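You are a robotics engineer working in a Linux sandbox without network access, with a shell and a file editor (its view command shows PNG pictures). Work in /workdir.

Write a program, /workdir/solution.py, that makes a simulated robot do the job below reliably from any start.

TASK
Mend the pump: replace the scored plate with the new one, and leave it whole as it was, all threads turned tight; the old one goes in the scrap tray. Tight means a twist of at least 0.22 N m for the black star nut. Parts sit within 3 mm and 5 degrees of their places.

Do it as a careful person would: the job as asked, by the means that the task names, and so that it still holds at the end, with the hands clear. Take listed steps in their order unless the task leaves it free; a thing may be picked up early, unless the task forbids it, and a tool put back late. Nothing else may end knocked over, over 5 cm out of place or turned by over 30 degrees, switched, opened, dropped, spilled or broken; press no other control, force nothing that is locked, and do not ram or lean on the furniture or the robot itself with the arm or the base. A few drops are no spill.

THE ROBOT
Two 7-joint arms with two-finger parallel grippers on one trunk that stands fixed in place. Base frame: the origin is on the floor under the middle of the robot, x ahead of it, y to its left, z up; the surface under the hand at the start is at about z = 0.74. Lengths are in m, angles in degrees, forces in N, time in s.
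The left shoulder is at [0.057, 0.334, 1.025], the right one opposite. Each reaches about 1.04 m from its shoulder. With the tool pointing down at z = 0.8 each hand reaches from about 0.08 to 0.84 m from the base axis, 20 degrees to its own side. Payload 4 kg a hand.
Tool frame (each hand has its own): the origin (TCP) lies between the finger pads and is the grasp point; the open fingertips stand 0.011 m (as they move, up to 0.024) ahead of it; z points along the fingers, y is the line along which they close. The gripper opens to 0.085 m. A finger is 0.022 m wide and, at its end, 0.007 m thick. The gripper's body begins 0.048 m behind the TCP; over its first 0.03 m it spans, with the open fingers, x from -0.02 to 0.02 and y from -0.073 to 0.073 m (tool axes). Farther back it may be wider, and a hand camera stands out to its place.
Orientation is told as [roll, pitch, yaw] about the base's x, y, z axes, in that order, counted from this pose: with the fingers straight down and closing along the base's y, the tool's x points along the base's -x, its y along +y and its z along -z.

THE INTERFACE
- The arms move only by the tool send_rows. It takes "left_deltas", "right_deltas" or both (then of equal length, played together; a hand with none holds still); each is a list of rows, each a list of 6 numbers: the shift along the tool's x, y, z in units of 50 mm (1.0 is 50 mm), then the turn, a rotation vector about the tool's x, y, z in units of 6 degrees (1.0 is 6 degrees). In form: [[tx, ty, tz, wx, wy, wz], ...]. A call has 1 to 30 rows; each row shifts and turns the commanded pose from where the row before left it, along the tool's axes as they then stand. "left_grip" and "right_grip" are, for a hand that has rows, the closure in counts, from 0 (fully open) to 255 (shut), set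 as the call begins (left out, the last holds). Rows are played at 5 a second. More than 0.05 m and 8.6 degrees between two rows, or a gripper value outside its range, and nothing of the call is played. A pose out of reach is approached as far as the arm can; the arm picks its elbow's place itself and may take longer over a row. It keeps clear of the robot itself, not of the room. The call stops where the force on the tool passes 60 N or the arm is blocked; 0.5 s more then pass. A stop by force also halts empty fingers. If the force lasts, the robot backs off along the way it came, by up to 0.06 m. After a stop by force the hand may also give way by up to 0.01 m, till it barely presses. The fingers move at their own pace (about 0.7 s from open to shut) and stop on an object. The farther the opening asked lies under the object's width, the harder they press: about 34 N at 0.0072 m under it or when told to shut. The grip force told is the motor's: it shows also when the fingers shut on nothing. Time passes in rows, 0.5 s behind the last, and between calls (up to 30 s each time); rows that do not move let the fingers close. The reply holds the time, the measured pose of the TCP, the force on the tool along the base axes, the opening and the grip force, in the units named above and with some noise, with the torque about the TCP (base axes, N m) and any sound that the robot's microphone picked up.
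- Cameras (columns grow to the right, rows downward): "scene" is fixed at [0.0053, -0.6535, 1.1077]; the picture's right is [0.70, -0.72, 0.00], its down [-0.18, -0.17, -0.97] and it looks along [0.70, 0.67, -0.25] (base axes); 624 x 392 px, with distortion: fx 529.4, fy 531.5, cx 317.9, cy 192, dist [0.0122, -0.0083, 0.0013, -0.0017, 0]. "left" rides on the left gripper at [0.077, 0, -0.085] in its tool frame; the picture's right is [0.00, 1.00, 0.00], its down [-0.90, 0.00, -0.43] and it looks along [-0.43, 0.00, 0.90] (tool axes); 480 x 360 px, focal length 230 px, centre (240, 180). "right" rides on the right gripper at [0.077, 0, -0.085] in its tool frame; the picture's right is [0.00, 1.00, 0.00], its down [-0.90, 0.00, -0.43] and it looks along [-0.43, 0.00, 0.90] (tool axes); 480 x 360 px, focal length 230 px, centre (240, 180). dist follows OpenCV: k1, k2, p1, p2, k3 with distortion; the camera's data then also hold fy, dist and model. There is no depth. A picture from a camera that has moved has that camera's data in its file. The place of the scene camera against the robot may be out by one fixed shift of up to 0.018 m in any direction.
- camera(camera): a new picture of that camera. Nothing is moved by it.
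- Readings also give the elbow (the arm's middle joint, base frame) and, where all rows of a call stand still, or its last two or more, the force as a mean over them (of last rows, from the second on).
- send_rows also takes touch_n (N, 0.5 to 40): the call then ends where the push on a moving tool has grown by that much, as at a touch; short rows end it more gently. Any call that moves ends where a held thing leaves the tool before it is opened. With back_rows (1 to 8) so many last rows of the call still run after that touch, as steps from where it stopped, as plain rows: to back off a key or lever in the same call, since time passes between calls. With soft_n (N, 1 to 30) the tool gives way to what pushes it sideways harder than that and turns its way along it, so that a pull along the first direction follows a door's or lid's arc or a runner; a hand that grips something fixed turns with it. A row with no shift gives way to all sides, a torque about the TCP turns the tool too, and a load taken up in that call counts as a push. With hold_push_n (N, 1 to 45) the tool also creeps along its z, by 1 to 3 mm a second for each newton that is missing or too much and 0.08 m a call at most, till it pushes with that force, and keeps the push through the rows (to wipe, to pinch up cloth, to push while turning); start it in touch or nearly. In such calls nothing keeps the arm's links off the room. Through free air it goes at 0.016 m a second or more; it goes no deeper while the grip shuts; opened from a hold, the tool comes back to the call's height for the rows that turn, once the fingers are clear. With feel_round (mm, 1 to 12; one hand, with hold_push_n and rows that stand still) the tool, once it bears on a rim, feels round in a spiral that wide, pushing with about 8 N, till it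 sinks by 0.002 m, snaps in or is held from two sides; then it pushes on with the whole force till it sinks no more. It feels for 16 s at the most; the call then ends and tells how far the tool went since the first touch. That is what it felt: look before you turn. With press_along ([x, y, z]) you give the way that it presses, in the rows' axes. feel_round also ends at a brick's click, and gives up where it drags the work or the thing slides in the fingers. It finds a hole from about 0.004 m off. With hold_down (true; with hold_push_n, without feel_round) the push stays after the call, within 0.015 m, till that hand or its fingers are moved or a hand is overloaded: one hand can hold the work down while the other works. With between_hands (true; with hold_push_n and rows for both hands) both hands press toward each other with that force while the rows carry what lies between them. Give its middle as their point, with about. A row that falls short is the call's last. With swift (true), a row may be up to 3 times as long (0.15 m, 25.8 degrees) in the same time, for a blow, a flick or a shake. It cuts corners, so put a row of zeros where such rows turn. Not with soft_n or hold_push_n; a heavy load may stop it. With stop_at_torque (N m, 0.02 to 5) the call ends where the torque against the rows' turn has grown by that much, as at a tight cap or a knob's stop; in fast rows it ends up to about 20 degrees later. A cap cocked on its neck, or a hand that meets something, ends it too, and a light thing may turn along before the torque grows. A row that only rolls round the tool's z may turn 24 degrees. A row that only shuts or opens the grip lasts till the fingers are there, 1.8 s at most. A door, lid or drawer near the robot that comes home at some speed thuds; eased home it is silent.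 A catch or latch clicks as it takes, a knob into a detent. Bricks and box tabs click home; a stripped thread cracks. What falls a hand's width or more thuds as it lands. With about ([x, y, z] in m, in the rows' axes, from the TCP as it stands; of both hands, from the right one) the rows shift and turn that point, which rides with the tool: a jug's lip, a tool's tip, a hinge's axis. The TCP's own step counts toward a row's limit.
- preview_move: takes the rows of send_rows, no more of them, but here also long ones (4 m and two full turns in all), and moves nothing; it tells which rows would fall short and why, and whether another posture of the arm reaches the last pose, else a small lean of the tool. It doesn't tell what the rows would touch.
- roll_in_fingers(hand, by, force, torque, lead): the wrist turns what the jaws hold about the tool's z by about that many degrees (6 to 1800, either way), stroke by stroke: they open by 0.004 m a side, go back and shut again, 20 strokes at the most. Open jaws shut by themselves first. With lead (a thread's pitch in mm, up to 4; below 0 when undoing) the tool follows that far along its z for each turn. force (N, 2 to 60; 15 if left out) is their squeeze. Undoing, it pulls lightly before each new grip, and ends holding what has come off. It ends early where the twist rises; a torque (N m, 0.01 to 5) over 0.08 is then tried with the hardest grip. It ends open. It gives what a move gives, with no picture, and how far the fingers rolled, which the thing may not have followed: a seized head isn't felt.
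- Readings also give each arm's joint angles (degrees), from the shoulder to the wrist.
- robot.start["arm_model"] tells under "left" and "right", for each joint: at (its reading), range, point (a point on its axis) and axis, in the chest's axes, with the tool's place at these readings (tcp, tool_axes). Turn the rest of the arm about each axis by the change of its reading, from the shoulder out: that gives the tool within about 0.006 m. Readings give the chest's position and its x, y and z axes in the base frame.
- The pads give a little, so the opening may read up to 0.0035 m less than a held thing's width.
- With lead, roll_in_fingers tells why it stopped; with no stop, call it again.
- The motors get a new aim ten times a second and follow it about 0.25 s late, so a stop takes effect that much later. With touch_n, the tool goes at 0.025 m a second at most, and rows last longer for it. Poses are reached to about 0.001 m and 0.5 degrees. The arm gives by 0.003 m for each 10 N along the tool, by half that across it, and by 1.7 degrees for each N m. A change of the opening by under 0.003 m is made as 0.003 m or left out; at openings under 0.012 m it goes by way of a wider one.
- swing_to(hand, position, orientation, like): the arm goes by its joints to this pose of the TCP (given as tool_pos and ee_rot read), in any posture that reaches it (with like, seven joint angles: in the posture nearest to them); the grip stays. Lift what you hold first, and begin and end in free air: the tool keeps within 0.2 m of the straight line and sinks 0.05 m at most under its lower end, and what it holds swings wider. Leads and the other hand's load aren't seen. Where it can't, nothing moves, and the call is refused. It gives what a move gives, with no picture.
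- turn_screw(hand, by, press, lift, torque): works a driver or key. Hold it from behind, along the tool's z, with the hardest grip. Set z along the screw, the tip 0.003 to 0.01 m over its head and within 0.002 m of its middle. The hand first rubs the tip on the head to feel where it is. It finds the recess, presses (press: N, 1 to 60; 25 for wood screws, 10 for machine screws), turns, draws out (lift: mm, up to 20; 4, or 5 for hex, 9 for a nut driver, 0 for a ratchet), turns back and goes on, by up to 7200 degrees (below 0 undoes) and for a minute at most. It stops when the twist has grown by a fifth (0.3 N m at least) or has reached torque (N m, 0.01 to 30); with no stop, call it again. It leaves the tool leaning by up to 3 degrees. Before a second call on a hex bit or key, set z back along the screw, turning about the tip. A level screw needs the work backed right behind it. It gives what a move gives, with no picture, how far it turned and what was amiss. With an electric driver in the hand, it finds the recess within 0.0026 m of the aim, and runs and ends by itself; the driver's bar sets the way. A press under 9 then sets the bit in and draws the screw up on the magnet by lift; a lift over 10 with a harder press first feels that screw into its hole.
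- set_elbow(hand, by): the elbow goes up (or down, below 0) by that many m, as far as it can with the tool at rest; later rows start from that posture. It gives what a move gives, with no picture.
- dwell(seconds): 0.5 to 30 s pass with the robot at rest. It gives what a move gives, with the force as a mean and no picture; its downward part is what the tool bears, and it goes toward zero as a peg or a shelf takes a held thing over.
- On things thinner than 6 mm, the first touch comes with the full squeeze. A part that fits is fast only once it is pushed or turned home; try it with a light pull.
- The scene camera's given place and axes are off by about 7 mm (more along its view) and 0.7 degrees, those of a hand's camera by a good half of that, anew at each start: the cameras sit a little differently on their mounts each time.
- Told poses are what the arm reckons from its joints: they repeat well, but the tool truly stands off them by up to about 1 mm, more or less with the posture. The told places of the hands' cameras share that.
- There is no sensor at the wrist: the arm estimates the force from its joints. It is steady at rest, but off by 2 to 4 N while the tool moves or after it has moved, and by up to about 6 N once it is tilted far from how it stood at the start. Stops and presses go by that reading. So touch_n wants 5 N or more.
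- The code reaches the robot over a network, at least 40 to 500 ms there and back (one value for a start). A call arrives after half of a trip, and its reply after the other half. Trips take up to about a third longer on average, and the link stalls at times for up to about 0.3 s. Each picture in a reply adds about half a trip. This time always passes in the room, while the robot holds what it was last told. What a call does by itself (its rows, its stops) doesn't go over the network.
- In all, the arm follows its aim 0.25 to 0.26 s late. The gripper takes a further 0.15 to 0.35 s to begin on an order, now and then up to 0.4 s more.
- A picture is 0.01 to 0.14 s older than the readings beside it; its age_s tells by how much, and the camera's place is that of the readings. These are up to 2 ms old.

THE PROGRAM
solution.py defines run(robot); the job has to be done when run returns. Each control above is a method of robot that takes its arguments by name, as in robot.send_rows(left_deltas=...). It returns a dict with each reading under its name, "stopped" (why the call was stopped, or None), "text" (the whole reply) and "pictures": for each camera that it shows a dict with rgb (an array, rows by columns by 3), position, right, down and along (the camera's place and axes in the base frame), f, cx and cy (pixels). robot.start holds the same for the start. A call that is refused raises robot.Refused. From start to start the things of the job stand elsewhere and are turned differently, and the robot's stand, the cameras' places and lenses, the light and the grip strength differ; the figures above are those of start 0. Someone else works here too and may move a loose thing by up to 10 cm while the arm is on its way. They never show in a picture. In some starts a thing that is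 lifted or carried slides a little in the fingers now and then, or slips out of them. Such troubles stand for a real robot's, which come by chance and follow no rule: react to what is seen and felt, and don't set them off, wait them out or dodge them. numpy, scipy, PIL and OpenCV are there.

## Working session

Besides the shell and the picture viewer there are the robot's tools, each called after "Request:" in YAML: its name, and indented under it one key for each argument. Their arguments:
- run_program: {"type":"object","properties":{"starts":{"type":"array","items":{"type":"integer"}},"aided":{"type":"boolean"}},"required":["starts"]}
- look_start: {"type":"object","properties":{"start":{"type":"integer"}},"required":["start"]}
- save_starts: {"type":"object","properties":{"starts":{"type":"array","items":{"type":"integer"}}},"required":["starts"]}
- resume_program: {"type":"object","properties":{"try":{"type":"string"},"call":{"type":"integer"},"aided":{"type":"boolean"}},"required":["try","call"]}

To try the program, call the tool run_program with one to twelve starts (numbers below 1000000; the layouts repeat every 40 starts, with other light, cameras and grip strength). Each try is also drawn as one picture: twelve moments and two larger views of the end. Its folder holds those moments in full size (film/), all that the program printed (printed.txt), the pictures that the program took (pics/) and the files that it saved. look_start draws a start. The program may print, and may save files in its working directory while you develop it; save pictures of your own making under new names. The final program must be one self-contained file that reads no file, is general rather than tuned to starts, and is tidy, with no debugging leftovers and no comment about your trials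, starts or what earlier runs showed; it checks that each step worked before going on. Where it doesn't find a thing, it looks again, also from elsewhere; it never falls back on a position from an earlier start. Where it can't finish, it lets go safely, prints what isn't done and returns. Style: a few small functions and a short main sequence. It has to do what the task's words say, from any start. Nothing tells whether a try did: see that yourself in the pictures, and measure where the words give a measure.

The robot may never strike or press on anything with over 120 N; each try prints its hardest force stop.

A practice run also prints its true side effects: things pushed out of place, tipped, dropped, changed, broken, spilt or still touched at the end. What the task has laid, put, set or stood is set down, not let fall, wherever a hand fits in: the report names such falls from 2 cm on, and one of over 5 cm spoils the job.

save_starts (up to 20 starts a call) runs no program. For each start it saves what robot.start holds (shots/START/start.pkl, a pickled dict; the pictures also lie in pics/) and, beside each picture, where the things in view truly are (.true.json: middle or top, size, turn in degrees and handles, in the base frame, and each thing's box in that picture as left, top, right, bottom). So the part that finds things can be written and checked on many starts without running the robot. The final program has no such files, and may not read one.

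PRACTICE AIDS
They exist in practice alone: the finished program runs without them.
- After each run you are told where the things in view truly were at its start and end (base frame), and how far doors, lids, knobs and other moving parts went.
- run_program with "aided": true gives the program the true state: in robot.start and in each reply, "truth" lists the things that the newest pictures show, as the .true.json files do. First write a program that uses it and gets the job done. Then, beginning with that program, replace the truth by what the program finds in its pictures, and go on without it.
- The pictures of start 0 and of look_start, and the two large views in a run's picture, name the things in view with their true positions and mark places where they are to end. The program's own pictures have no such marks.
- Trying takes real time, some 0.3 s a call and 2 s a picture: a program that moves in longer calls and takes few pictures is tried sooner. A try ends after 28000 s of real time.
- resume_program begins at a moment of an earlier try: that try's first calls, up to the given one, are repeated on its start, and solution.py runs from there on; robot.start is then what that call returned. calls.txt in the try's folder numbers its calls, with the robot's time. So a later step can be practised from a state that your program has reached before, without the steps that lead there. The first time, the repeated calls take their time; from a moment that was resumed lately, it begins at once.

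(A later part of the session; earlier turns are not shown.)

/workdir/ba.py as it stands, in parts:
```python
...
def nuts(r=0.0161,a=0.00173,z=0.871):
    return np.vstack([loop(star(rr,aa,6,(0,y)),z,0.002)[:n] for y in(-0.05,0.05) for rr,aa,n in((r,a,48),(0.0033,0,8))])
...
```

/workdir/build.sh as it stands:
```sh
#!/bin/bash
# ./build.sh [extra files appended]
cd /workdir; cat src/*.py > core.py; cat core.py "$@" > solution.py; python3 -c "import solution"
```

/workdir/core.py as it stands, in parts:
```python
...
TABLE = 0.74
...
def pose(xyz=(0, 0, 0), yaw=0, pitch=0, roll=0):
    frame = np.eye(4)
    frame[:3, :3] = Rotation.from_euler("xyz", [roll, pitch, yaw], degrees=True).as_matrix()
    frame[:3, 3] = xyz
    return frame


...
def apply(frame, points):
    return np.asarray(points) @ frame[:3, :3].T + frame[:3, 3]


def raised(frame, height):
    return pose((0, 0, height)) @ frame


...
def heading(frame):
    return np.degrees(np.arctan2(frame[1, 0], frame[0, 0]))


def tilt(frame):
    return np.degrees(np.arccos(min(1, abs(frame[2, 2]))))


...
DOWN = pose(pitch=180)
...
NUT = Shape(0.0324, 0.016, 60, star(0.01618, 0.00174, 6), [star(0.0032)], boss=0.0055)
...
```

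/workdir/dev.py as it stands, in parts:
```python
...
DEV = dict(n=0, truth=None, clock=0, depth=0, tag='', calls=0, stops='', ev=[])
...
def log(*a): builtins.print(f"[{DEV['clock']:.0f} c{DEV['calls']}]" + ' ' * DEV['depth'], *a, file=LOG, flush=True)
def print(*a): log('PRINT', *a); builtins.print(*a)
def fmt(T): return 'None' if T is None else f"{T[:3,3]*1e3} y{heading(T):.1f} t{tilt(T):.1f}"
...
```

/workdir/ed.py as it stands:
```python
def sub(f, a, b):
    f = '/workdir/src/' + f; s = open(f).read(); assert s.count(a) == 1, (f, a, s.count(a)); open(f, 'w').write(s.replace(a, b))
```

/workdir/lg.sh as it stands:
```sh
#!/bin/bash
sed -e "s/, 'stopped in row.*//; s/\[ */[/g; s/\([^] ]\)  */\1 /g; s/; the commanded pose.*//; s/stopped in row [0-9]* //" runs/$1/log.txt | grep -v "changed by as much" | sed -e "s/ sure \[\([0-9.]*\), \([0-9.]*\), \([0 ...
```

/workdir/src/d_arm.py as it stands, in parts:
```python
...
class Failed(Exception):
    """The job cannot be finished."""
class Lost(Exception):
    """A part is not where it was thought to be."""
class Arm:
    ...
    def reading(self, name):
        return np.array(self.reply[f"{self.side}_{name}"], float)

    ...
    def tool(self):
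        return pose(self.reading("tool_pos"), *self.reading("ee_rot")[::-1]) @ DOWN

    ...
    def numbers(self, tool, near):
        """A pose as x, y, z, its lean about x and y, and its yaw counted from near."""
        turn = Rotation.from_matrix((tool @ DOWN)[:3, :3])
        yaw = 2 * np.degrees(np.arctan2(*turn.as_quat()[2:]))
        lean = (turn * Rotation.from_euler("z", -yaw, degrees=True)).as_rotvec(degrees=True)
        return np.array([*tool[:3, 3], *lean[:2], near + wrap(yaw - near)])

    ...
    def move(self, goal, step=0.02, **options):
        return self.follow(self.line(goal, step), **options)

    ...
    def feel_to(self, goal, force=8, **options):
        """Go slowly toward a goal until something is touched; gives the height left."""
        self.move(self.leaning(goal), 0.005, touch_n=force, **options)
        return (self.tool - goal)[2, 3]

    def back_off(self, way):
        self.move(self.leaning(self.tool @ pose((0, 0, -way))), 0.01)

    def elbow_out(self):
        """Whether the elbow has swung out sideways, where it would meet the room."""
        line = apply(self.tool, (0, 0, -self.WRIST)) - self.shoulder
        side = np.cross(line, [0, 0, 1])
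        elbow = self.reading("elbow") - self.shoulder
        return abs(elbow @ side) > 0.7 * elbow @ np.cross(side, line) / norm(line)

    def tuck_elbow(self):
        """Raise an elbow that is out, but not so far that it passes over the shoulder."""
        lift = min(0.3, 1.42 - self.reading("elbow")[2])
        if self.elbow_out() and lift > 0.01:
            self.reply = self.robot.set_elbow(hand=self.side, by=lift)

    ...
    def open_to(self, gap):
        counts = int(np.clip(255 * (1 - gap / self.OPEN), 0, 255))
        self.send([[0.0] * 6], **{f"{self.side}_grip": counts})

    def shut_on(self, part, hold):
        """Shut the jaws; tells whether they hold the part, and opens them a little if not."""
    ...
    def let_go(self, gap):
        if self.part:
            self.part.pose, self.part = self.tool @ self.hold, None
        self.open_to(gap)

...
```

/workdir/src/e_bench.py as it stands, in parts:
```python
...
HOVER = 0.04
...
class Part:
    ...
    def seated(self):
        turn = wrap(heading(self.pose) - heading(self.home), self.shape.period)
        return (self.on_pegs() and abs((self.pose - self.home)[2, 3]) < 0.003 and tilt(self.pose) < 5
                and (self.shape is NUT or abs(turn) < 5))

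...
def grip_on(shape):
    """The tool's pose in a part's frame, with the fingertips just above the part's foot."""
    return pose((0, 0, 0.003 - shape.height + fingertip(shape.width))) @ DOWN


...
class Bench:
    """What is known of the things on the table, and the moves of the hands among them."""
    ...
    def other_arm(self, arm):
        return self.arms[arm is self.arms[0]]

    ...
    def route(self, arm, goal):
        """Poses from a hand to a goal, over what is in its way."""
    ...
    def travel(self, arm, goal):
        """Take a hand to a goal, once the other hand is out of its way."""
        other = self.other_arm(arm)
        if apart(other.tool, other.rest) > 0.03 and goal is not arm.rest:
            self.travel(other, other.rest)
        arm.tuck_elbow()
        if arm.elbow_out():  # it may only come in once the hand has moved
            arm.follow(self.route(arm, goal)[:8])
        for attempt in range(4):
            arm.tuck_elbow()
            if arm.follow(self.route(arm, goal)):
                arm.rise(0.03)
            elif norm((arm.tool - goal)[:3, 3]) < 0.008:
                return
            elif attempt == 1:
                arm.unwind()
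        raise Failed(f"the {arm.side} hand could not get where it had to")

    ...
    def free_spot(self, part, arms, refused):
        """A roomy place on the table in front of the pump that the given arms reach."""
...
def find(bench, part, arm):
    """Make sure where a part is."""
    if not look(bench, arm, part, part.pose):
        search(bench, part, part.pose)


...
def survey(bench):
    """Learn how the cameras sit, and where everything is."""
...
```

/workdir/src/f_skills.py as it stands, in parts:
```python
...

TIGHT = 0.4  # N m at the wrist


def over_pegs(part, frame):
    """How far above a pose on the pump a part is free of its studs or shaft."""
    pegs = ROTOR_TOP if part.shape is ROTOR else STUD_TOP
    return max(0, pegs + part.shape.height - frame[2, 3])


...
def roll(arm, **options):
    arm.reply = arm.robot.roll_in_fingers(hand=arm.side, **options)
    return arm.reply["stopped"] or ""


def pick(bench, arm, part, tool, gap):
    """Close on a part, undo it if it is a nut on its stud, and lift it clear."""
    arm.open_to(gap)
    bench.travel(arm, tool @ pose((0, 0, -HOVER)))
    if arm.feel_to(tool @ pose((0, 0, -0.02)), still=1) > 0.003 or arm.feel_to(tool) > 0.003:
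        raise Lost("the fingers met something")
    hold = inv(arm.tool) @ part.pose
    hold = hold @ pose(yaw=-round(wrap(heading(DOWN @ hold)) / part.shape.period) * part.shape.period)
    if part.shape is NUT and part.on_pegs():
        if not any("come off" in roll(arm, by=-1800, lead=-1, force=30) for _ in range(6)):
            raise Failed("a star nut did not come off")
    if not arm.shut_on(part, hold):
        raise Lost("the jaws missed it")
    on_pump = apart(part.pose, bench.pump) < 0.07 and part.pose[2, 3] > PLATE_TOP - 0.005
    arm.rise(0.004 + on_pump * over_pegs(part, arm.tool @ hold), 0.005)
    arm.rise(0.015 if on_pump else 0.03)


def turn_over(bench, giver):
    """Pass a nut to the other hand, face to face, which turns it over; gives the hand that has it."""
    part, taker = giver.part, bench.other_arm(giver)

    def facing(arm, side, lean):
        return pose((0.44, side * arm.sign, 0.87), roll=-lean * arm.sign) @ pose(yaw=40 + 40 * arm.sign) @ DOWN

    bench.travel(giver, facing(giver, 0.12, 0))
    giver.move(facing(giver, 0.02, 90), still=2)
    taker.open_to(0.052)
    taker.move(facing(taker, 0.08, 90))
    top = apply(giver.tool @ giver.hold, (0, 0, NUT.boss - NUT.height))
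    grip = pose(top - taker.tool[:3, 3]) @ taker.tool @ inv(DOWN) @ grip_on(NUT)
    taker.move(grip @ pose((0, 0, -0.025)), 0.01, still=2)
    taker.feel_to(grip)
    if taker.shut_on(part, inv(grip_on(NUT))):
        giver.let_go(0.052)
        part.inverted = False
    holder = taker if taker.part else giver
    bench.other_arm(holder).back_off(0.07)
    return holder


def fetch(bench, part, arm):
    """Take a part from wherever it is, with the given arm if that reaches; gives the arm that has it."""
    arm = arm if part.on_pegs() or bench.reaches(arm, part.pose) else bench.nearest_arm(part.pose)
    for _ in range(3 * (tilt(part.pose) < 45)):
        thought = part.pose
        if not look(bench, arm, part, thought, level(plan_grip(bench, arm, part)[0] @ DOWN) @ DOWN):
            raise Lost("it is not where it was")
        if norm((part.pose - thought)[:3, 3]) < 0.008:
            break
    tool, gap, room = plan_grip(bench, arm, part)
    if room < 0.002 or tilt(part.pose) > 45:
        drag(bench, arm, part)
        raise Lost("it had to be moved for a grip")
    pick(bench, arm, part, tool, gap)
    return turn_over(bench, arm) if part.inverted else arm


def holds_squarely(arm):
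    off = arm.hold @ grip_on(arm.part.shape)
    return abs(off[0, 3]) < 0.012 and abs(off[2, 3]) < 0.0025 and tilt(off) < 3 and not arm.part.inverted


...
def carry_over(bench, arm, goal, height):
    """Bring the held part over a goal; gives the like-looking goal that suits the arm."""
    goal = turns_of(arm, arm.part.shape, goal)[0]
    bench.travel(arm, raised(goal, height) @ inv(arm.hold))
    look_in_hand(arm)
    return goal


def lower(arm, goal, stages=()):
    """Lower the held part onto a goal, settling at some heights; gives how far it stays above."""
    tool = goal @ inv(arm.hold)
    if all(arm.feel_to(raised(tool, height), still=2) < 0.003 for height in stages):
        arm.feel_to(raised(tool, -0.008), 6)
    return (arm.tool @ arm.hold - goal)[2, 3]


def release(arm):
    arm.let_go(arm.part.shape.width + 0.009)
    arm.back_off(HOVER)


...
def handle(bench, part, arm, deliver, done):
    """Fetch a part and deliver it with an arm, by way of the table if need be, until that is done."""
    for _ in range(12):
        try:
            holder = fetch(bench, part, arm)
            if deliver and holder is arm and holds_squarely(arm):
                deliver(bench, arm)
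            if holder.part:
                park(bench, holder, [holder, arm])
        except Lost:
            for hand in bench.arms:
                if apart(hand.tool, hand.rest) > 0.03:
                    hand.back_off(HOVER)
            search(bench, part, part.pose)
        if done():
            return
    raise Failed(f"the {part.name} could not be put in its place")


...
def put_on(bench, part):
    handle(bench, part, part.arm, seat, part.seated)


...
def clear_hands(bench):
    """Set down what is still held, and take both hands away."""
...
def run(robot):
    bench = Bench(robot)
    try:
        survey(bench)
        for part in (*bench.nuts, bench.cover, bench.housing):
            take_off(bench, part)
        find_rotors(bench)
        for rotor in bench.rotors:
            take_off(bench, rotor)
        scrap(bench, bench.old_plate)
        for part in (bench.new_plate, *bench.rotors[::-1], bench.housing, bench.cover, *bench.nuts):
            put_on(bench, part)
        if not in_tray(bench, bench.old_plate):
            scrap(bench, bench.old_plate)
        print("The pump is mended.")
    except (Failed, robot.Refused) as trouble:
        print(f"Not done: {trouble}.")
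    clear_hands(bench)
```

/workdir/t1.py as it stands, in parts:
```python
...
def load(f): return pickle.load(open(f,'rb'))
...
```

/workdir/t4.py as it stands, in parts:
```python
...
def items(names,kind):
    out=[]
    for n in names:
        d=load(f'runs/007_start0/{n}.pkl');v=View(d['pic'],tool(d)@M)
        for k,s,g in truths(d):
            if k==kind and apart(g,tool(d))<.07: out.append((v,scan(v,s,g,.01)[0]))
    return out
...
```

```bash
cd /workdir
python3 - <<'E'
from ed import sub
sub('f_skills.py', '''def pick(bench, arm, part, tool, gap):
''', '''def undo(arm, nut):
    """Unscrew a nut, unless a light pull shows that it only rests on its stud."""
    grip = arm.tool
    if not nut.seated():
        arm.open_to(0)
        if arm.feel_to(raised(grip, 0.01), 10) > -0.002:
            return
        arm.move(grip)
    if not any("come off" in roll(arm, by=-1800, lead=-1, force=30) for _ in range(5)):
        raise Lost("it did not come off its stud")


def pick(bench, arm, part, tool, gap):
''')
sub('f_skills.py', '''        if not any("come off" in roll(arm, by=-1800, lead=-1, force=30) for _ in range(6)):
            raise Failed("a star nut did not come off")
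''', '''        undo(arm, part)
''')
sub('f_skills.py', '''    def facing(arm, side, lean):
        return pose((0.44, side * arm.sign, 0.87), roll=-lean * arm.sign) @ pose(yaw=40 + 40 * arm.sign) @ DOWN
''', '''    def facing(arm, side, lean):
        return MEETING @ pose((0, side * arm.sign, 0), roll=-lean * arm.sign) @ pose(yaw=40 + 40 * arm.sign) @ DOWN
''')
sub('f_skills.py', '''TIGHT = 0.4  # N m at the wrist
''', '''TIGHT = 0.4  # N m at the wrist
MEETING = pose((0.44, -0.18, 0.87))  # where the hands meet, with the left elbow clear of the wall
''')
sub('f_skills.py', '''    return turn_over(bench, arm) if part.inverted else arm
''', '''    return arm
''')
sub('f_skills.py', ''' and tilt(off) < 3 and not arm.part.inverted
''', ''' and tilt(off) < 3
''')
sub('f_skills.py', '''            if deliver and holder is arm and holds_squarely(arm):
''', '''            if part.inverted:
                holder = turn_over(bench, holder)
            elif deliver and holder is arm and holds_squarely(arm):
''')
sub('f_skills.py', '''        print(f"Not done: {trouble}.")
    clear_hands(bench)
''', '''        print(f"Not done: {trouble}.")
    finally:
        clear_hands(bench)
''')
E
cat > dev_turn.py <<'E'


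# ======================= hand-over test (dev only) =======================
_follow = Arm.follow
def follow(arm, path, still=0, **o):
    r = _follow(arm, path, still, **o)
    if DEV.get('watch'): log('  E', arm.side, arm.reading('elbow') * 1e3, arm.reading('joint angles').round(), fmt(arm.tool), r and r[:60])
    return r
Arm.follow = follow
def _run(robot):
    bench = Bench(robot)
    survey(bench)
    nut = bench.nuts[0]
    arm = fetch(bench, nut, nut.arm)
    # put it back loose on its stud, and take it again
    goal = carry_over(bench, arm, nut.home, over_pegs(nut, nut.home) + 0.015)
    lower(arm, goal); release(arm); find(bench, nut, arm)
    arm = fetch(bench, nut, nut.arm)
    for k in range(2):
        DEV['watch'] = 1
        arm = turn_over(bench, arm)
        nut.inverted = k == 0
        if k == 0:
            arm.hold = arm.hold @ pose((0, 0, 0))
        spot = carry_over(bench, arm, bench.free_spot(nut, bench.arms, []), 0.035)
        lower(arm, spot); release(arm)
        DEV['watch'] = 0
        nut.pose = pose((*nut.pose[:2, 3], TABLE + (0.0105 if k == 0 else 0.016)), heading(nut.pose))
        find(bench, nut, arm)
        if k == 0: arm = fetch(bench, nut, arm)
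    put_on(bench, nut)
    clear_hands(bench)
E
./build.sh dev.py dev_turn.py; python3 - <<'E'
import pickle
L=pickle.load(open('layouts.pkl','rb'))
print({k:tuple(v['scored plate']['centre'][:2]) for k,v in L.items()})
E
```

```text
{0: (0.69, 0.07), 1: (0.64, 0.02), 2: (0.64, 0.02), 3: (0.69, 0.07), 4: (0.69, -0.03), 5: (0.69, 0.07), 6: (0.64, 0.07), 7: (0.64, -0.03), 8: (0.69, 0.07), 9: (0.64, -0.03), 10: (0.64, 0.02), 11: (0.64, 0.02), 12: (0.64, -0.03), 13: (0.69, -0.03), 14: (0.69, -0.03), 15: (0.69, 0.07), 16: (0.64, -0.03), 17: (0.64, 0.12), 18: (0.64, 0.02), 19: (0.64, 0.02), 20: (0.69, 0.07), 21: (0.69, 0.12), 22: (0.64, 0.02), 23: (0.69, -0.03), 24: (0.64, 0.12), 25: (0.64, -0.03), 26: (0.64, 0.02), 27: (0.64, -0.03), 28: (0.64, 0.12), 29: (0.69, -0.03), 30: (0.69, -0.08), 31: (0.69, 0.17), 32: (0.64, 0.02), 33: (0.64, 0.02), 34: (0.69, -0.03), 35: (0.69, 0.07), 36: (0.64, 0.12), 37: (0.64, 0.02), 38: (0.69, 0.07), 39: (0.64, 0.07)}
```

Request:
run_program:
  starts: [30,25,31,12]
  aided: true

```text
start 30: the program ran to its end; ended at 408 s after 108 calls; force stops 0; side effects: none; picture: runs/025_start30/film.png
truly, at the start (base frame, m): new plate middle [0.614, 0.177, 0.745], turned -165.0 degrees; blue rotor middle [0.69, -0.063, 0.834], turned -90.0 degrees; blue rotor middle [0.69, -0.097, 0.834], turned -45.0 degrees; steel rotor housing middle [0.69, -0.08, 0.834], turned -90.0 degrees; clear pump cover middle [0.69, -0.08, 0.849], turned -90.0 degrees; black star nut middle [0.69, -0.03, 0.863], turned -90.0 degrees; black star nut middle [0.69, -0.13, 0.863], turned -90.0 degrees; scored plate middle [0.69, -0.08, 0.82], turned -90.0 degrees; pump scrap top [0.673, -0.364, 0.744], turned -83.0 degrees; scrap tray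 middle [0.673, -0.364, 0.755], turned -83.0 degrees
truly, at the end (base frame, m): new plate middle [0.614, 0.177, 0.745], turned -165.0 degrees; steel rotor housing middle [0.69, -0.08, 0.834], turned -90.0 degrees; clear pump cover middle [0.69, -0.08, 0.849], turned -90.0 degrees; black star nut middle [0.69, -0.03, 0.863], turned -90.0 degrees; black star nut middle [0.489, -0.152, 0.751], turned 3.0 degrees; pump scrap top [0.673, -0.364, 0.744], turned -83.0 degrees; scrap tray middle [0.673, -0.364, 0.755], turned -83.0 degrees
(goal, step), **options)
           ~~~~~~~~~~~^^^^^^^^^^^^^^^^^^^^^^^^^^^^^^^^^^
  File "solution.py", line 1282, in follow
    r = _follow(arm, path, still, **o)
  File "solution.py", line 433, in follow
    stopped = self.send(rows[first:first + 30], **options)
  File "solution.py", line 421, in send
    raise Lost("it slipped out of the fingers")
<run_path>.Lost: it slipped out of the fingers

start 25: the program ran to its end; ended at 698 s after 208 calls; force stops 0; side effects: none; picture: runs/025_start25/film.png
truly, at the start (base frame, m): new plate middle [0.607, 0.103, 0.745], turned -22.0 degrees; blue rotor middle [0.64, -0.013, 0.834], turned -90.0 degrees; blue rotor middle [0.64, -0.047, 0.834], turned -45.0 degrees; steel rotor housing middle [0.64, -0.03, 0.834], turned -90.0 degrees; clear pump cover middle [0.64, -0.03, 0.849], turned -90.0 degrees; black star nut middle [0.64, 0.02, 0.863], turned -90.0 degrees; black star nut middle [0.64, -0.08, 0.863], turned -90.0 degrees; scored plate middle [0.64, -0.03, 0.82], turned -90.0 degrees; pump scrap top [0.639, -0.288, 0.744], turned -62.0 degrees; scrap tray middle [0.639, -0.288, 0.755], turned -62.0 degrees
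truly, at the end (base frame, m): new plate middle [0.607, 0.103, 0.745], turned -22.0 degrees; steel rotor housing middle [0.64, -0.03, 0.834], turned -90.0 degrees; clear pump cover middle [0.64, -0.03, 0.849], turned -90.0 degrees; black star nut middle [0.64, -0.08, 0.863], turned -128.0 degrees; scored plate middle [0.64, -0.03, 0.82], turned -90.0 degrees; pump scrap top [0.639, -0.288, 0.744], turned -62.0 degrees; scrap tray middle [0.639, -0.288, 0.755], turned -62.0 degrees

start 31: the program ran to its end; ended at 757 s after 219 calls; force stops 0; side effects: none; picture: runs/025_start31/film.png
truly, at the start (base frame, m): new plate middle [0.589, 0.165, 0.745], turned -68.0 degrees; blue rotor middle [0.69, 0.187, 0.834], turned -90.0 degrees; blue rotor middle [0.69, 0.153, 0.834], turned -45.0 degrees; steel rotor housing middle [0.69, 0.17, 0.834], turned -90.0 degrees; clear pump cover middle [0.69, 0.17, 0.849], turned -90.0 degrees; black star nut middle [0.69, 0.22, 0.863], turned -90.0 degrees; black star nut middle [0.69, 0.12, 0.863], turned -90.0 degrees; scored plate middle [0.69, 0.17, 0.82], turned -90.0 degrees; pump scrap top [0.696, -0.129, 0.744], turned -89.0 degrees; scrap tray middle [0.696, -0.129, 0.755], turned -89.0 degrees
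truly, at the end (base frame, m): new plate middle [0.589, 0.165, 0.745], turned -68.0 degrees; blue rotor middle [0.69, 0.187, 0.834], turned -90.0 degrees; blue rotor middle [0.69, 0.153, 0.834], turned -45.0 degrees; steel rotor housing middle [0.69, 0.17, 0.834], turned -90.0 degrees; clear pump cover middle [0.69, 0.17, 0.849], turned -90.0 degrees; black star nut middle [0.69, 0.22, 0.863], turned -90.0 degrees; black star nut middle [0.69, 0.12, 0.863], turned -12.0 degrees; scored plate middle [0.69, 0.17, 0.82], turned -90.0 degrees; pump scrap top [0.696, -0.129, 0.744], turned -89.0 degrees; scrap tray middle [0.696, -0.129, 0.755], turned -89.0 degrees

start 12: the program ran to its end; ended at 731 s after 206 calls; force stops 0; side effects: none; picture: runs/025_start12/film.png
truly, at the start (base frame, m): new plate middle [0.499, 0.09, 0.745], turned 116.0 degrees; blue rotor middle [0.64, -0.013, 0.834], turned -90.0 degrees; blue rotor middle [0.64, -0.047, 0.834], turned -45.0 degrees; steel rotor housing middle [0.64, -0.03, 0.834], turned -90.0 degrees; clear pump cover middle [0.64, -0.03, 0.849], turned -90.0 degrees; black star nut middle [0.64, 0.02, 0.863], turned -90.0 degrees; black star nut middle [0.64, -0.08, 0.863], turned -90.0 degrees; scored plate middle [0.64, -0.03, 0.82], turned -90.0 degrees; pump scrap top [0.554, -0.301, 0.744], turned -54.0 degrees; scrap tray middle [0.554, -0.301, 0.755], turned -54.0 degrees
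truly, at the end (base frame, m): new plate middle [0.499, 0.09, 0.745], turned 116.0 degrees; black star nut middle [0.64, -0.08, 0.863], turned 173.0 degrees; pump scrap top [0.554, -0.301, 0.744], turned -54.0 degrees; scrap tray middle [0.554, -0.301, 0.755], turned -54.0 degrees
```

```bash
cd /workdir; for s in 30 25 31 12; do echo == $s; ./lg.sh 025_start$s 190 | awk -F'[][ ]' '$2>300' | grep -v "^  \|Trace" | head -52 | sed 's/ None$//' | grep -v "pick left\|pick right\|handle\|^.*E \(left\|right\).*t0\.[0-9]$"; done | cut -c1-175
```

```text
== 30
[336 c75] > pick gap 31.9
[340 c78] > look_in_hand v12 [1.54, 1.55] gap 31.9 [-0.1 0.1 -8.3] y-5.5 t0.1
[342 c79] > lower above 5.4 off [0.3 0.3] yaw -1.3 F [-1.6 0.7 1.9]
[352 c88] > look right star nut True v14 [690.7 -130.4 876.9] y-61.6 t0.0 s1.79,1.79 err[0.7 -0.4 -0.1]
[358 c95] > look right star nut True v16 [690.7 -130.4 877.1] y-61.7 t0.0 s1.78,1.76 err[0.7 -0.4 0.1]
[402 c106] > pick gap 32.9
[402 c106] turn_over right
[408 c108]    * send_rows {} {'stopped': '(right hand): the held thing left the tool
[408 c108]  !! turn_over Lost('it slipped out of the fingers')
<run_path>.Lost: it slipped out of the fingers
[408 c108] END
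== 25
[323 c73] > pick gap 32.1
[328 c76] > look_in_hand v12 [1.71, 1.66] gap 32.1 [0.5 -0. -10. ] y-5.9 t0.3
[329 c77] > lower above 6.2 off [-0.3 -0.6] yaw -2.6 F [-0.8 -2.2 0.3]
[339 c86] > look right star nut True v14 [640.5 -80.3 876.5] y-62.1 t0.0 s1.84,1.84 err[0.5 -0.3 -0.5]
[345 c93] > look right star nut True v16 [640.4 -80.2 877. ] y-61.9 t0.0 s1.86,1.86 err[0.4 -0.2 0. ]
[356 c102] > pick gap 32.7
[356 c102] turn_over right
[363 c104]    E right [183. -687. 837.9] [-69. 117. -88. 105. 30. 55. 175.] [439.8 -200. 870.8] y-179.8 t89.7
[370 c106]    E left [413. 520.9 900. ] [-27. 108. -76. 109. -33. 8. 155.] [440.7 -100.1 869.9] y-179.1 t89.9
[372 c107]    E left [427. 477.9 880.1] [-20. 111. -81. 106. -32. 3. 154.] [439.1 -146. 871.4] y-178.7 t89.8
[374 c108]    E left [433. 453. 872.7] [-17. 112. -83. 104. -31. 1. 154.] [439.1 -170.9 871.5] y-178.7 t89.8
[379 c111]    E right [150. -696.9 839.8] [-74. 117. -91. 98. 28. 68. 176.] [439.8 -270.5 870.2] y180.0 t89.7
[379 c111] > turn_over left
[382 c113]   E right [145.9 -738.1 1083.1] [-77. 83. -87. 110. 36. 61. 151.] [406.2 -322.1 870.2] y173.4 t51.5
[389 c117]   E left [437. 367. 1207.] [-4. 65. -52. 109. -54. -0. 132.] [435.7 -105.7 799.9] y-97.9 t48.7
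[394 c121] > look_in_hand v17 [0.34, 1.51] gap 33.6 [0.6 -0. -9.3] y-19.3 t0.4
[396 c122]   E left [230.9 60. 1299.1] [59. 49. 25. 92. -28. 45. 51.] [431.8 -29.5 763.9] y-72.2 t0.4 (left hand): the force on the tool changed 
[396 c122] > lower above -1.4 off [1.2 0. ] yaw -1.5 F [-0.7 0.1 1.2]
[407 c131] > look left star nut True v19 [431.3 -28.3 751.8] y87.9 t0.0 inv1 s1.52,1.55 err[0.3 0.7 -4.2] TRUETILT 180
[413 c138] > look left star nut True v21 [431.5 -28. 751.3] y88.0 t0.0 inv1 s1.56,1.56 err[0.5 1. -4.7] TRUETILT 180
[422 c145] > pick gap 32.7
[422 c145] turn_over left
[428 c147]    E left [430.9 464. 877. ] [-18. 111. -81. 105. -35. 3. 158.] [439.6 -160.1 869.9] y179.8 t90.0
[432 c149]    E right [153. -696.9 839.9] [-74. 117. -90. 99. 28. 66. 175.] [440.5 -260.4 869.6] y179.9 t89.9
[434 c150]    E right [170.1 -690.1 836. ] [-71. 118. -89. 104. 30. 58. 174.] [438.6 -218.8 870.4] y179.9 t90.0
[436 c151]    E right [184. -683.9 833.1] [-69. 118. -88. 106. 32. 54. 173.] [439.2 -194.1 870.1] y179.9 t89.9
[441 c154]    E left [410. 530.2 905.2] [-28. 107. -75. 110. -33. 9. 154.] [439.4 -90.4 869.6] y-179.7 t89.9
[441 c154] > turn_over right
[445 c156]   ** FORCE STOP 1
[445 c156]   * send_rows {} {'stopped': '(left hand): the arm was blocked
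[445 c156]   E left [385.1 589.1 1088.9] [-37. 82. -66. 121. -37. 9. 156.] [422.5 8.1 868.9] y-141.0 t71.8 (left hand): the arm was blocked; the comma
[453 c160]   E right [295. -677.9 1053. ] [-55. 87. -70. 116. 30. 27. 140.] [436.9 -142.4 807.2] y165.7 t61.8
[460 c164] > look_in_hand v22 [0.37, 1.65] gap 33.6 [1.3 0. -8.9] y-19.6 t0.6
[463 c165]   E right [275. -131.1 1327. ] [44. 44. 8. 100. -9. 36. 76.] [429.7 -27.5 764.5] y107.5 t0.3 (right hand): the force on the tool changed
[463 c165] > lower above -0.4 off [-0.3 0.3] yaw -2.1 F [-0.3 -0.6 1.5]
[472 c174] > look right star nut True v24 [430. -28.8 755.6] y-92.0 t0.0 s1.84,1.86 err[-0. -0.8 -0.4]
[478 c181]  > look right star nut True v26 [429.9 -28.8 756.1] y-92.0 t0.0 s1.86,1.86 err[-0.1 -0.8 0.1]
[488 c188]  > pick gap 32.7
[492 c191]  > look_in_hand v27 [1.74, 1.7] gap 32.7 [0.6 -0. -9.7] y-0.4 t0.5
[497 c195]  > lower above 5.2 off [-0.3 -0.4] yaw -0.1 F [-1.2 -2.3 -0.5]
== 31
[326 c77] > pick gap 32.4
[334 c83] > look_in_hand v13 [1.64, 1.55] gap 32.4 [0.3 -0. -9.4] y4.6 t0.4
[336 c84] > lower above 6.9 off [0.2 -0.3] yaw 1.7 F [1. -0.4 0.8]
[346 c93] > look left star nut True v15 [690.6 120.9 875.9] y61.7 t0.0 s1.71,1.74 err[0.6 0.9 -1.1]
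[352 c100] > look left star nut True v17 [690.2 120.4 876.8] y61.7 t0.0 s1.78,1.83 err[0.2 0.4 -0.2]
[396 c112] > pick gap 33.1
[396 c112] turn_over left
[405 c115]    E left [426. 464. 865.] [-18. 113. -83. 105. 19. 2. 105.] [439.9 -159.8 870.2] y-179.8 t90.0
[410 c117]    E right [153.8 -696. 839.8] [-74. 117. -90. 99. 29. 66. 175.] [440.2 -259.7 870.1] y180.0 t89.9
[412 c118]    E right [174.1 -687.9 834.1] [-70. 118. -89. 104. 31. 58. 174.] [439.5 -213.8 870.1] y180.0 t90.0
[413 c119]    E right [188.1 -682. 832. ] [-68. 118. -88. 106. 32. 54. 172.] [439.7 -188.4 870. ] y-179.9 t90.0
[419 c122]    E left [395. 531.1 869.1] [-29. 113. -80. 110. 20. 7. 105.] [439.6 -89.7 870.6] y-179.4 t89.9
[419 c122] > turn_over right
[424 c124]   E left [353.8 588.9 1177.8] [-40. 69. -63. 123. -32. 13. 151.] [416.3 54.8 869.9] y-137.6 t63.0
[433 c128]   E right [348. -633.9 1062. ] [-45. 86. -68. 115. 30. 19. 136.] [452.8 -88. 800.5] y165.0 t61.2
[440 c132] > look_in_hand v18 [0.62, 1.48] gap 33.5 [-0.1 -0.1 -9.4] y-20.6 t0.2
[443 c133]   E right [282.9 -45.8 1240.9] [53. 59. 12. 64. -12. 58. 68.] [481.2 130.6 763.7] y108.9 t0.2 (right hand): the force on the tool changed
[443 c133] > lower above -1.7 off [0.9 -0.3] yaw -1.7 F [-0.5 1.2 1.2]
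[453 c142] > look right star nut True v20 [479.9 129. 750.8] y-92.1 t0.0 inv1 s1.65,1.62 err[-1.1 -2. -8.2] TRUETILT 179
[459 c149] > look right star nut True v22 [479.9 129.1 751.2] y-92.2 t0.0 inv1 s1.68,1.64 err[-1.1 -1.9 -7.8] TRUETILT 179
[470 c156] > pick gap 33.1
[470 c156] turn_over right
[478 c158]    E right [182.9 -687.9 840.9] [-69. 117. -87. 105. 30. 55. 175.] [440.3 -199.9 869. ] y180.0 t90.0
[484 c160]    E left [413.1 520.9 898.1] [-27. 108. -76. 109. -33. 8. 156.] [439.1 -100.1 870.5] y178.2 t89.7
[486 c161]    E left [425. 483. 881.9] [-21. 111. -80. 106. -32. 5. 155.] [441.9 -140.2 868.2] y178.5 t89.8
[488 c162]    E left [431. 458. 872.] [-17. 112. -82. 104. -31. 3. 155.] [440.3 -165.8 868.7] y178.4 t89.7
[494 c165]    E right [150.2 -698.1 841.1] [-74. 117. -90. 98. 28. 67. 176.] [440.7 -270.6 869.2] y179.9 t90.0
[494 c165] > turn_over left
[497 c167]   E right [147.1 -737.9 1081.1] [-76. 83. -88. 110. 37. 62. 150.] [406.6 -321.7 869.6] y173.4 t51.3
[505 c171]   E left [415. 415.1 1234. ] [-12. 61. -46. 111. -52. 11. 136.] [458. -28.2 800.3] y-98.1 t48.7
[510 c175] > look_in_hand v23 [0.63, 1.78] gap 33.5 [0.2 0. -8.8] y-19.9 t0.6
[513 c176]   E left [277.2 114.9 1314.1] [46. 46. 33. 104. -38. 41. 81.] [479.4 130.9 764.6] y-72.7 t0.7 (left hand): the force on the tool changed 
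[513 c176] > lower above -0.2 off [-0.7 0. ] yaw -2.6 F [0.9 -1. -0.6]
[522 c185] > look left star nut True v25 [479.7 130.9 755.6] y87.7 t0.0 s1.86,1.88 err[-0.3 0.9 -0.4]
[529 c192]  > look left star nut True v27 [479.8 131.3 755.2] y87.9 t0.0 s1.9,1.9 err[-0.2 1.3 -0.8]
[539 c199]  > pick gap 32.8
[543 c202]  > look_in_hand v28 [1.58, 1.55] gap 32.8 [-0.6 0. -8.6] y-0.5 t0.3
[548 c206]  > lower above 6.9 off [0.4 -0. ] yaw 0.1 F [-0.4 0.1 0.7]
[751 c217]  > look left star nut True v30 [690.3 120.7 870.5] y78.4 t0.0 s1.72,1.78 err[0.3 0.7 -0.5]
[757 c219] END
== 12
[331 c73] > pick gap 31.9
[335 c76] > look_in_hand v12 [1.38, 1.45] gap 31.9 [-1. -0.1 -9.9] y-6.3 t1.1
[337 c77] > lower above 8.9 off [-0.8 0.7] yaw -3.1 F [-1.4 0.5 -2.3]
[348 c86] > look right star nut True v14 [640.3 -80. 877.6] y-60.8 t0.0 s1.74,1.72 err[0.3 -1. 0.6]
[355 c93] > look right star nut True v16 [640.5 -80.2 876.9] y-60.8 t0.0 s1.86,1.84 err[0.5 -1.2 -0.1]
[367 c102] > pick gap 32.8
[367 c102] turn_over right
[374 c104]    E right [183. -687.1 838.3] [-69. 117. -88. 105. 30. 55. 174.] [440.4 -200.7 870.9] y-179.9 t89.8
[380 c106]    ** FORCE STOP 1
[380 c106]    * send_rows {} {'stopped': '(left hand): the arm was blocked
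[380 c106]    E left [268. 576. 1296.] [-48. 51. -65. 124. 8. 25. 118.] [398.7 159. 872. ] y-138.0 t41.3 (left hand): the arm was blocked; the comm
[388 c108]    E left [366.1 290.1 1310.9] [9. 48. -46. 98. 1. 18. 93.] [440.6 -158.6 895.4] y-138.0 t41.3
[390 c109]    E left [373.8 272. 1299. ] [12. 50. -45. 96. 1. 16. 93.] [440.2 -175.1 878. ] y-138.0 t41.3
[399 c112]    E right [149.9 -698.9 844.1] [-74. 116. -90. 98. 28. 67. 176.] [440. -271.2 870.7] y180.0 t90.0
[399 c112] > turn_over left
[402 c114]   E right [144. -739.1 1080.1] [-77. 83. -88. 111. 36. 61. 150.] [406.2 -321.7 869.9] y173.1 t51.6
[410 c117]   E left [269.9 129. 1328.9] [45. 44. 0. 91. 1. 44. 46.] [431.8 -30.1 798.6] y-90.8 t1.1
[411 c119] > look_in_hand v17 [0.46, 0.46] gap 33.2 [0. 0. -9.2] y0.0 t0.0
[414 c120]   E left [283.1 121. 1314. ] [44. 47. -0. 92. 0. 42. 46.] [430. -29.8 770.1] y-90.2 t0.3 (left hand): the force on the tool changed 
[414 c120] > lower above 4.9 off [0. -0.3] yaw -0.2 F [1. 0.9 -1.6]
[424 c129] > look left star nut True v19 [434.1 -39.2 750.5] y112.8 t0.0 inv1 s0.51,0.55 err[0.1 0.8 -5.5] TRUETILT 180
[432 c136] > look left star nut True v21 [434.2 -39.6 751.2] y112.7 t0.0 inv1 s1.68,1.68 err[0.2 0.4 -4.8] TRUETILT 180
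[443 c143] > pick gap 33.2
[443 c143] turn_over left
[448 c145]    E left [426.9 464.1 866.9] [-18. 113. -83. 105. 6. 2. 118.] [440.3 -159.9 869.8] y179.7 t89.9
[453 c147]    E right [153.2 -696.2 839. ] [-74. 117. -90. 100. 29. 66. 175.] [439.6 -259.6 869.6] y179.9 t89.8
[455 c148]    E right [171.1 -688.9 834.9] [-71. 118. -89. 104. 30. 59. 174.] [439.9 -219.1 869.8] y179.9 t90.0
[457 c149]    E right [184.9 -683.1 832.1] [-69. 118. -88. 105. 32. 54. 173.] [440.9 -193.4 869.7] y179.9 t90.0
[462 c152]    E left [398. 530.9 874.8] [-29. 112. -79. 110. 7. 7. 117.] [440.1 -89.6 870.1] y-179.8 t90.0
[462 c152] > turn_over right
[468 c154]   ** FORCE STOP 2
[468 c154]   * send_rows {} {'stopped': '(left hand): the arm was blocked (upper arm on something outside)
[468 c154]   E left [379. 589. 1117.] [-38. 78. -66. 122. -34. 9. 153.] [417. 18.8 870. ] y-139.7 t69.0 (left hand): the arm was blocked (upper arm
[477 c158]   E right [295.9 -676.9 1055. ] [-54. 87. -70. 116. 30. 27. 139.] [437.3 -141.5 807.2] y165.6 t61.6
[484 c162] > look_in_hand v22 [0.56, 1.66] gap 32.3 [-0.6 -0. -8.5] y-19.8 t0.6
[487 c163]   E right [278. -136.9 1328. ] [43. 44. 6. 101. -8. 36. 76.] [431.2 -29.4 764.2] y107.6 t0.6 (right hand): the force on the tool changed
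[487 c163] > lower above -0.3 off [1. 0.7] yaw -2.2 F [-1.1 0.3 1.5]
[498 c172] > look right star nut True v24 [430.8 -29.1 755.5] y-92.3 t0.0 s1.76,1.78 err[-0.2 -1.1 -0.5]
[505 c179]  > look right star nut True v26 [430.8 -29.1 755.5] y-92.3 t0.0 s1.86,1.85 err[-0.2 -1.1 -0.5]
[516 c186]  > pick gap 33.6
[520 c189]  > look_in_hand v27 [1.58, 1.57] gap 33.6 [-0.4 -0. -9. ] y0.4 t1.2
```

```bash
cd /workdir; for s in 30 31; do awk -F'[][ ]' '$2>350 && $2<410' runs/025_start$s/log.txt | cut -c1-220 | head -9; done; grep -h "pick gap" runs/017_*/log.txt | awk '{print $NF}' | sort | uniq -c | tr '\n' ' '
```

```text
[352 c88] > look right star nut True v14 [ 690.7 -130.4  876.9] y-61.6 t0.0 inv0 sure [1.79, 1.91, 1.79, 1.79, 1.79, 1.91, 1.79, 1.79] err[ 0.7 -0.4 -0.1]
[358 c95] > look right star nut True v16 [ 690.7 -130.4  877.1] y-61.7 t0.0 inv0 sure [1.78, 1.81, 1.78, 1.76, 1.78, 1.81, 1.78, 1.76] err[ 0.7 -0.4  0.1]
[358 c95] pick right grip [-0.   0.   9.2] y-62 open 46
[367 c101]    * send_rows {'touch_n': 10} {'stopped': "stopped in row 2 (right hand): the force on the tool changed by as much as was asked; the commanded pose now lies on the row's line, as far along as the tool got", '
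[399 c103]    * roll_in_fingers {'hand': 'right', 'by': -1800, 'lead': -1, 'force': 30} {'stopped': 'it has come off its thread and is still held', 'fingers rolled': -250.0, 'strokes': 3}
[402 c106] > pick gap 32.9
[402 c106] turn_over right
[405 c107]    E right [ 240.9 -409.  1396.1] [-22.  28. -36. 113.  23.  46. 153.] [ 441.  -300.5  869.8] y-179.7 t0.0 None
[408 c108]    * send_rows {} {'stopped': 'stopped in row 11 (right hand): the held thing left the tool; the commanded pose is now the measured one', 'stopped in row 11 (right hand)': 'the held thing left the tool; the co
[352 c100] > look left star nut True v17 [690.2 120.4 876.8] y61.7 t0.0 inv0 sure [1.78, 1.81, 1.81, 1.83, 1.78, 1.81, 1.81, 1.83] err[ 0.2  0.4 -0.2]
[352 c100] pick left grip [-0.   0.   9.2] y62 open 46
[361 c106]    * send_rows {'touch_n': 10} {'stopped': "stopped in row 2 (left hand): the force on the tool changed by as much as was asked; the commanded pose now lies on the row's line, as far along as the tool got", 's
[382 c108]    * roll_in_fingers {'hand': 'left', 'by': -1800, 'lead': -1, 'force': 30} {'stopped': 'it has come off its thread and is still held', 'fingers rolled': -271.0, 'strokes': 3}
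[396 c112] > pick gap 33.1
[396 c112] turn_over left
[397 c113]    * set_elbow {'hand': 'left', 'by': np.float64(0.18989999999999996)} {}
[401 c114]    E left [ 283.1  159.9 1339.1] [ 38.  42. -13.  80.  10.  60.  48.] [439.8 -59.5 869.8] y-100.2 t0.3 None
[405 c115]    E left [426. 464. 865.] [-18. 113. -83. 105.  19.   2. 105.] [ 439.9 -159.8  870.2] y-179.8 t90.0 None
     24 31.2       8 31.3       4 31.4       1 31.8       6 31.9      11 32.0       1 32.3       3 32.4       2 32.5       2 32.6       2 32.7      12 32.8       4 32.9       8 53.8       6 53.9      34 54.0      15 54.1 
```

```bash
cd /workdir; python3 - <<'E'
from ed import sub
import re
s=open('src/f_skills.py').read()
a=s.index('def turn_over'); b=s.index('def fetch')
s=s[:a]+'''def turn_over(bench, giver):
    """Pass a nut to the other hand, face to face, which turns it over; gives the hand that has it."""
    part, taker = giver.part, bench.other_arm(giver)
    middle = pose((0.44, bench.pump[1, 3] - 0.16, 0.87))  # there the left elbow stays clear of the wall
    taker.open_to(0.052)
    for arm, side in ((giver, 0.02), (taker, 0.08)):
        upright = pose(yaw=40 + 40 * arm.sign) @ DOWN
        arm.follow(bench.route(arm, middle @ pose((0, 0.2 * arm.sign, 0)) @ upright))
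        arm.move(middle @ pose((0, side * arm.sign, 0), roll=-90 * arm.sign) @ upright, still=2)
    if tilt(inv(giver.tool) @ taker.tool) < 3:
        top = apply(giver.tool @ giver.hold, (0, 0, NUT.boss - NUT.height))
        grip = pose(top - taker.tool[:3, 3]) @ taker.tool @ inv(DOWN) @ grip_on(NUT)
        taker.move(grip @ pose((0, 0, -0.025)), 0.01, still=2)
        taker.feel_to(grip)
        if taker.shut_on(part, inv(grip_on(NUT))):
            giver.let_go(0.052)
            part.inverted = False
    holder = taker if taker.part else giver
    bench.other_arm(holder).back_off(HOVER)
    return holder


'''+s[b:]
s=s.replace('MEETING = pose((0.44, -0.18, 0.87))  # where the hands meet, with the left elbow clear of the wall\n','')
open('src/f_skills.py','w').write(s)
sub('d_arm.py','''    def elbow_out(self):
''','''    def point_down(self):
        """Draw back a hand that points sideways and turn it down, which brings its elbow in."""
        if tilt(self.tool) > 60:
            *place, _, _, yaw = self.numbers(self.tool @ pose((0, 0, -0.1)), 0)
            self.move(pose(place, yaw) @ DOWN)

    def elbow_out(self):
''')
sub('e_bench.py','''        arm.tuck_elbow()
        if arm.elbow_out():''','''        arm.point_down()
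        arm.tuck_elbow()
        if arm.elbow_out():''')
E
./build.sh dev.py dev_turn.py
```

```text
(no output)
```

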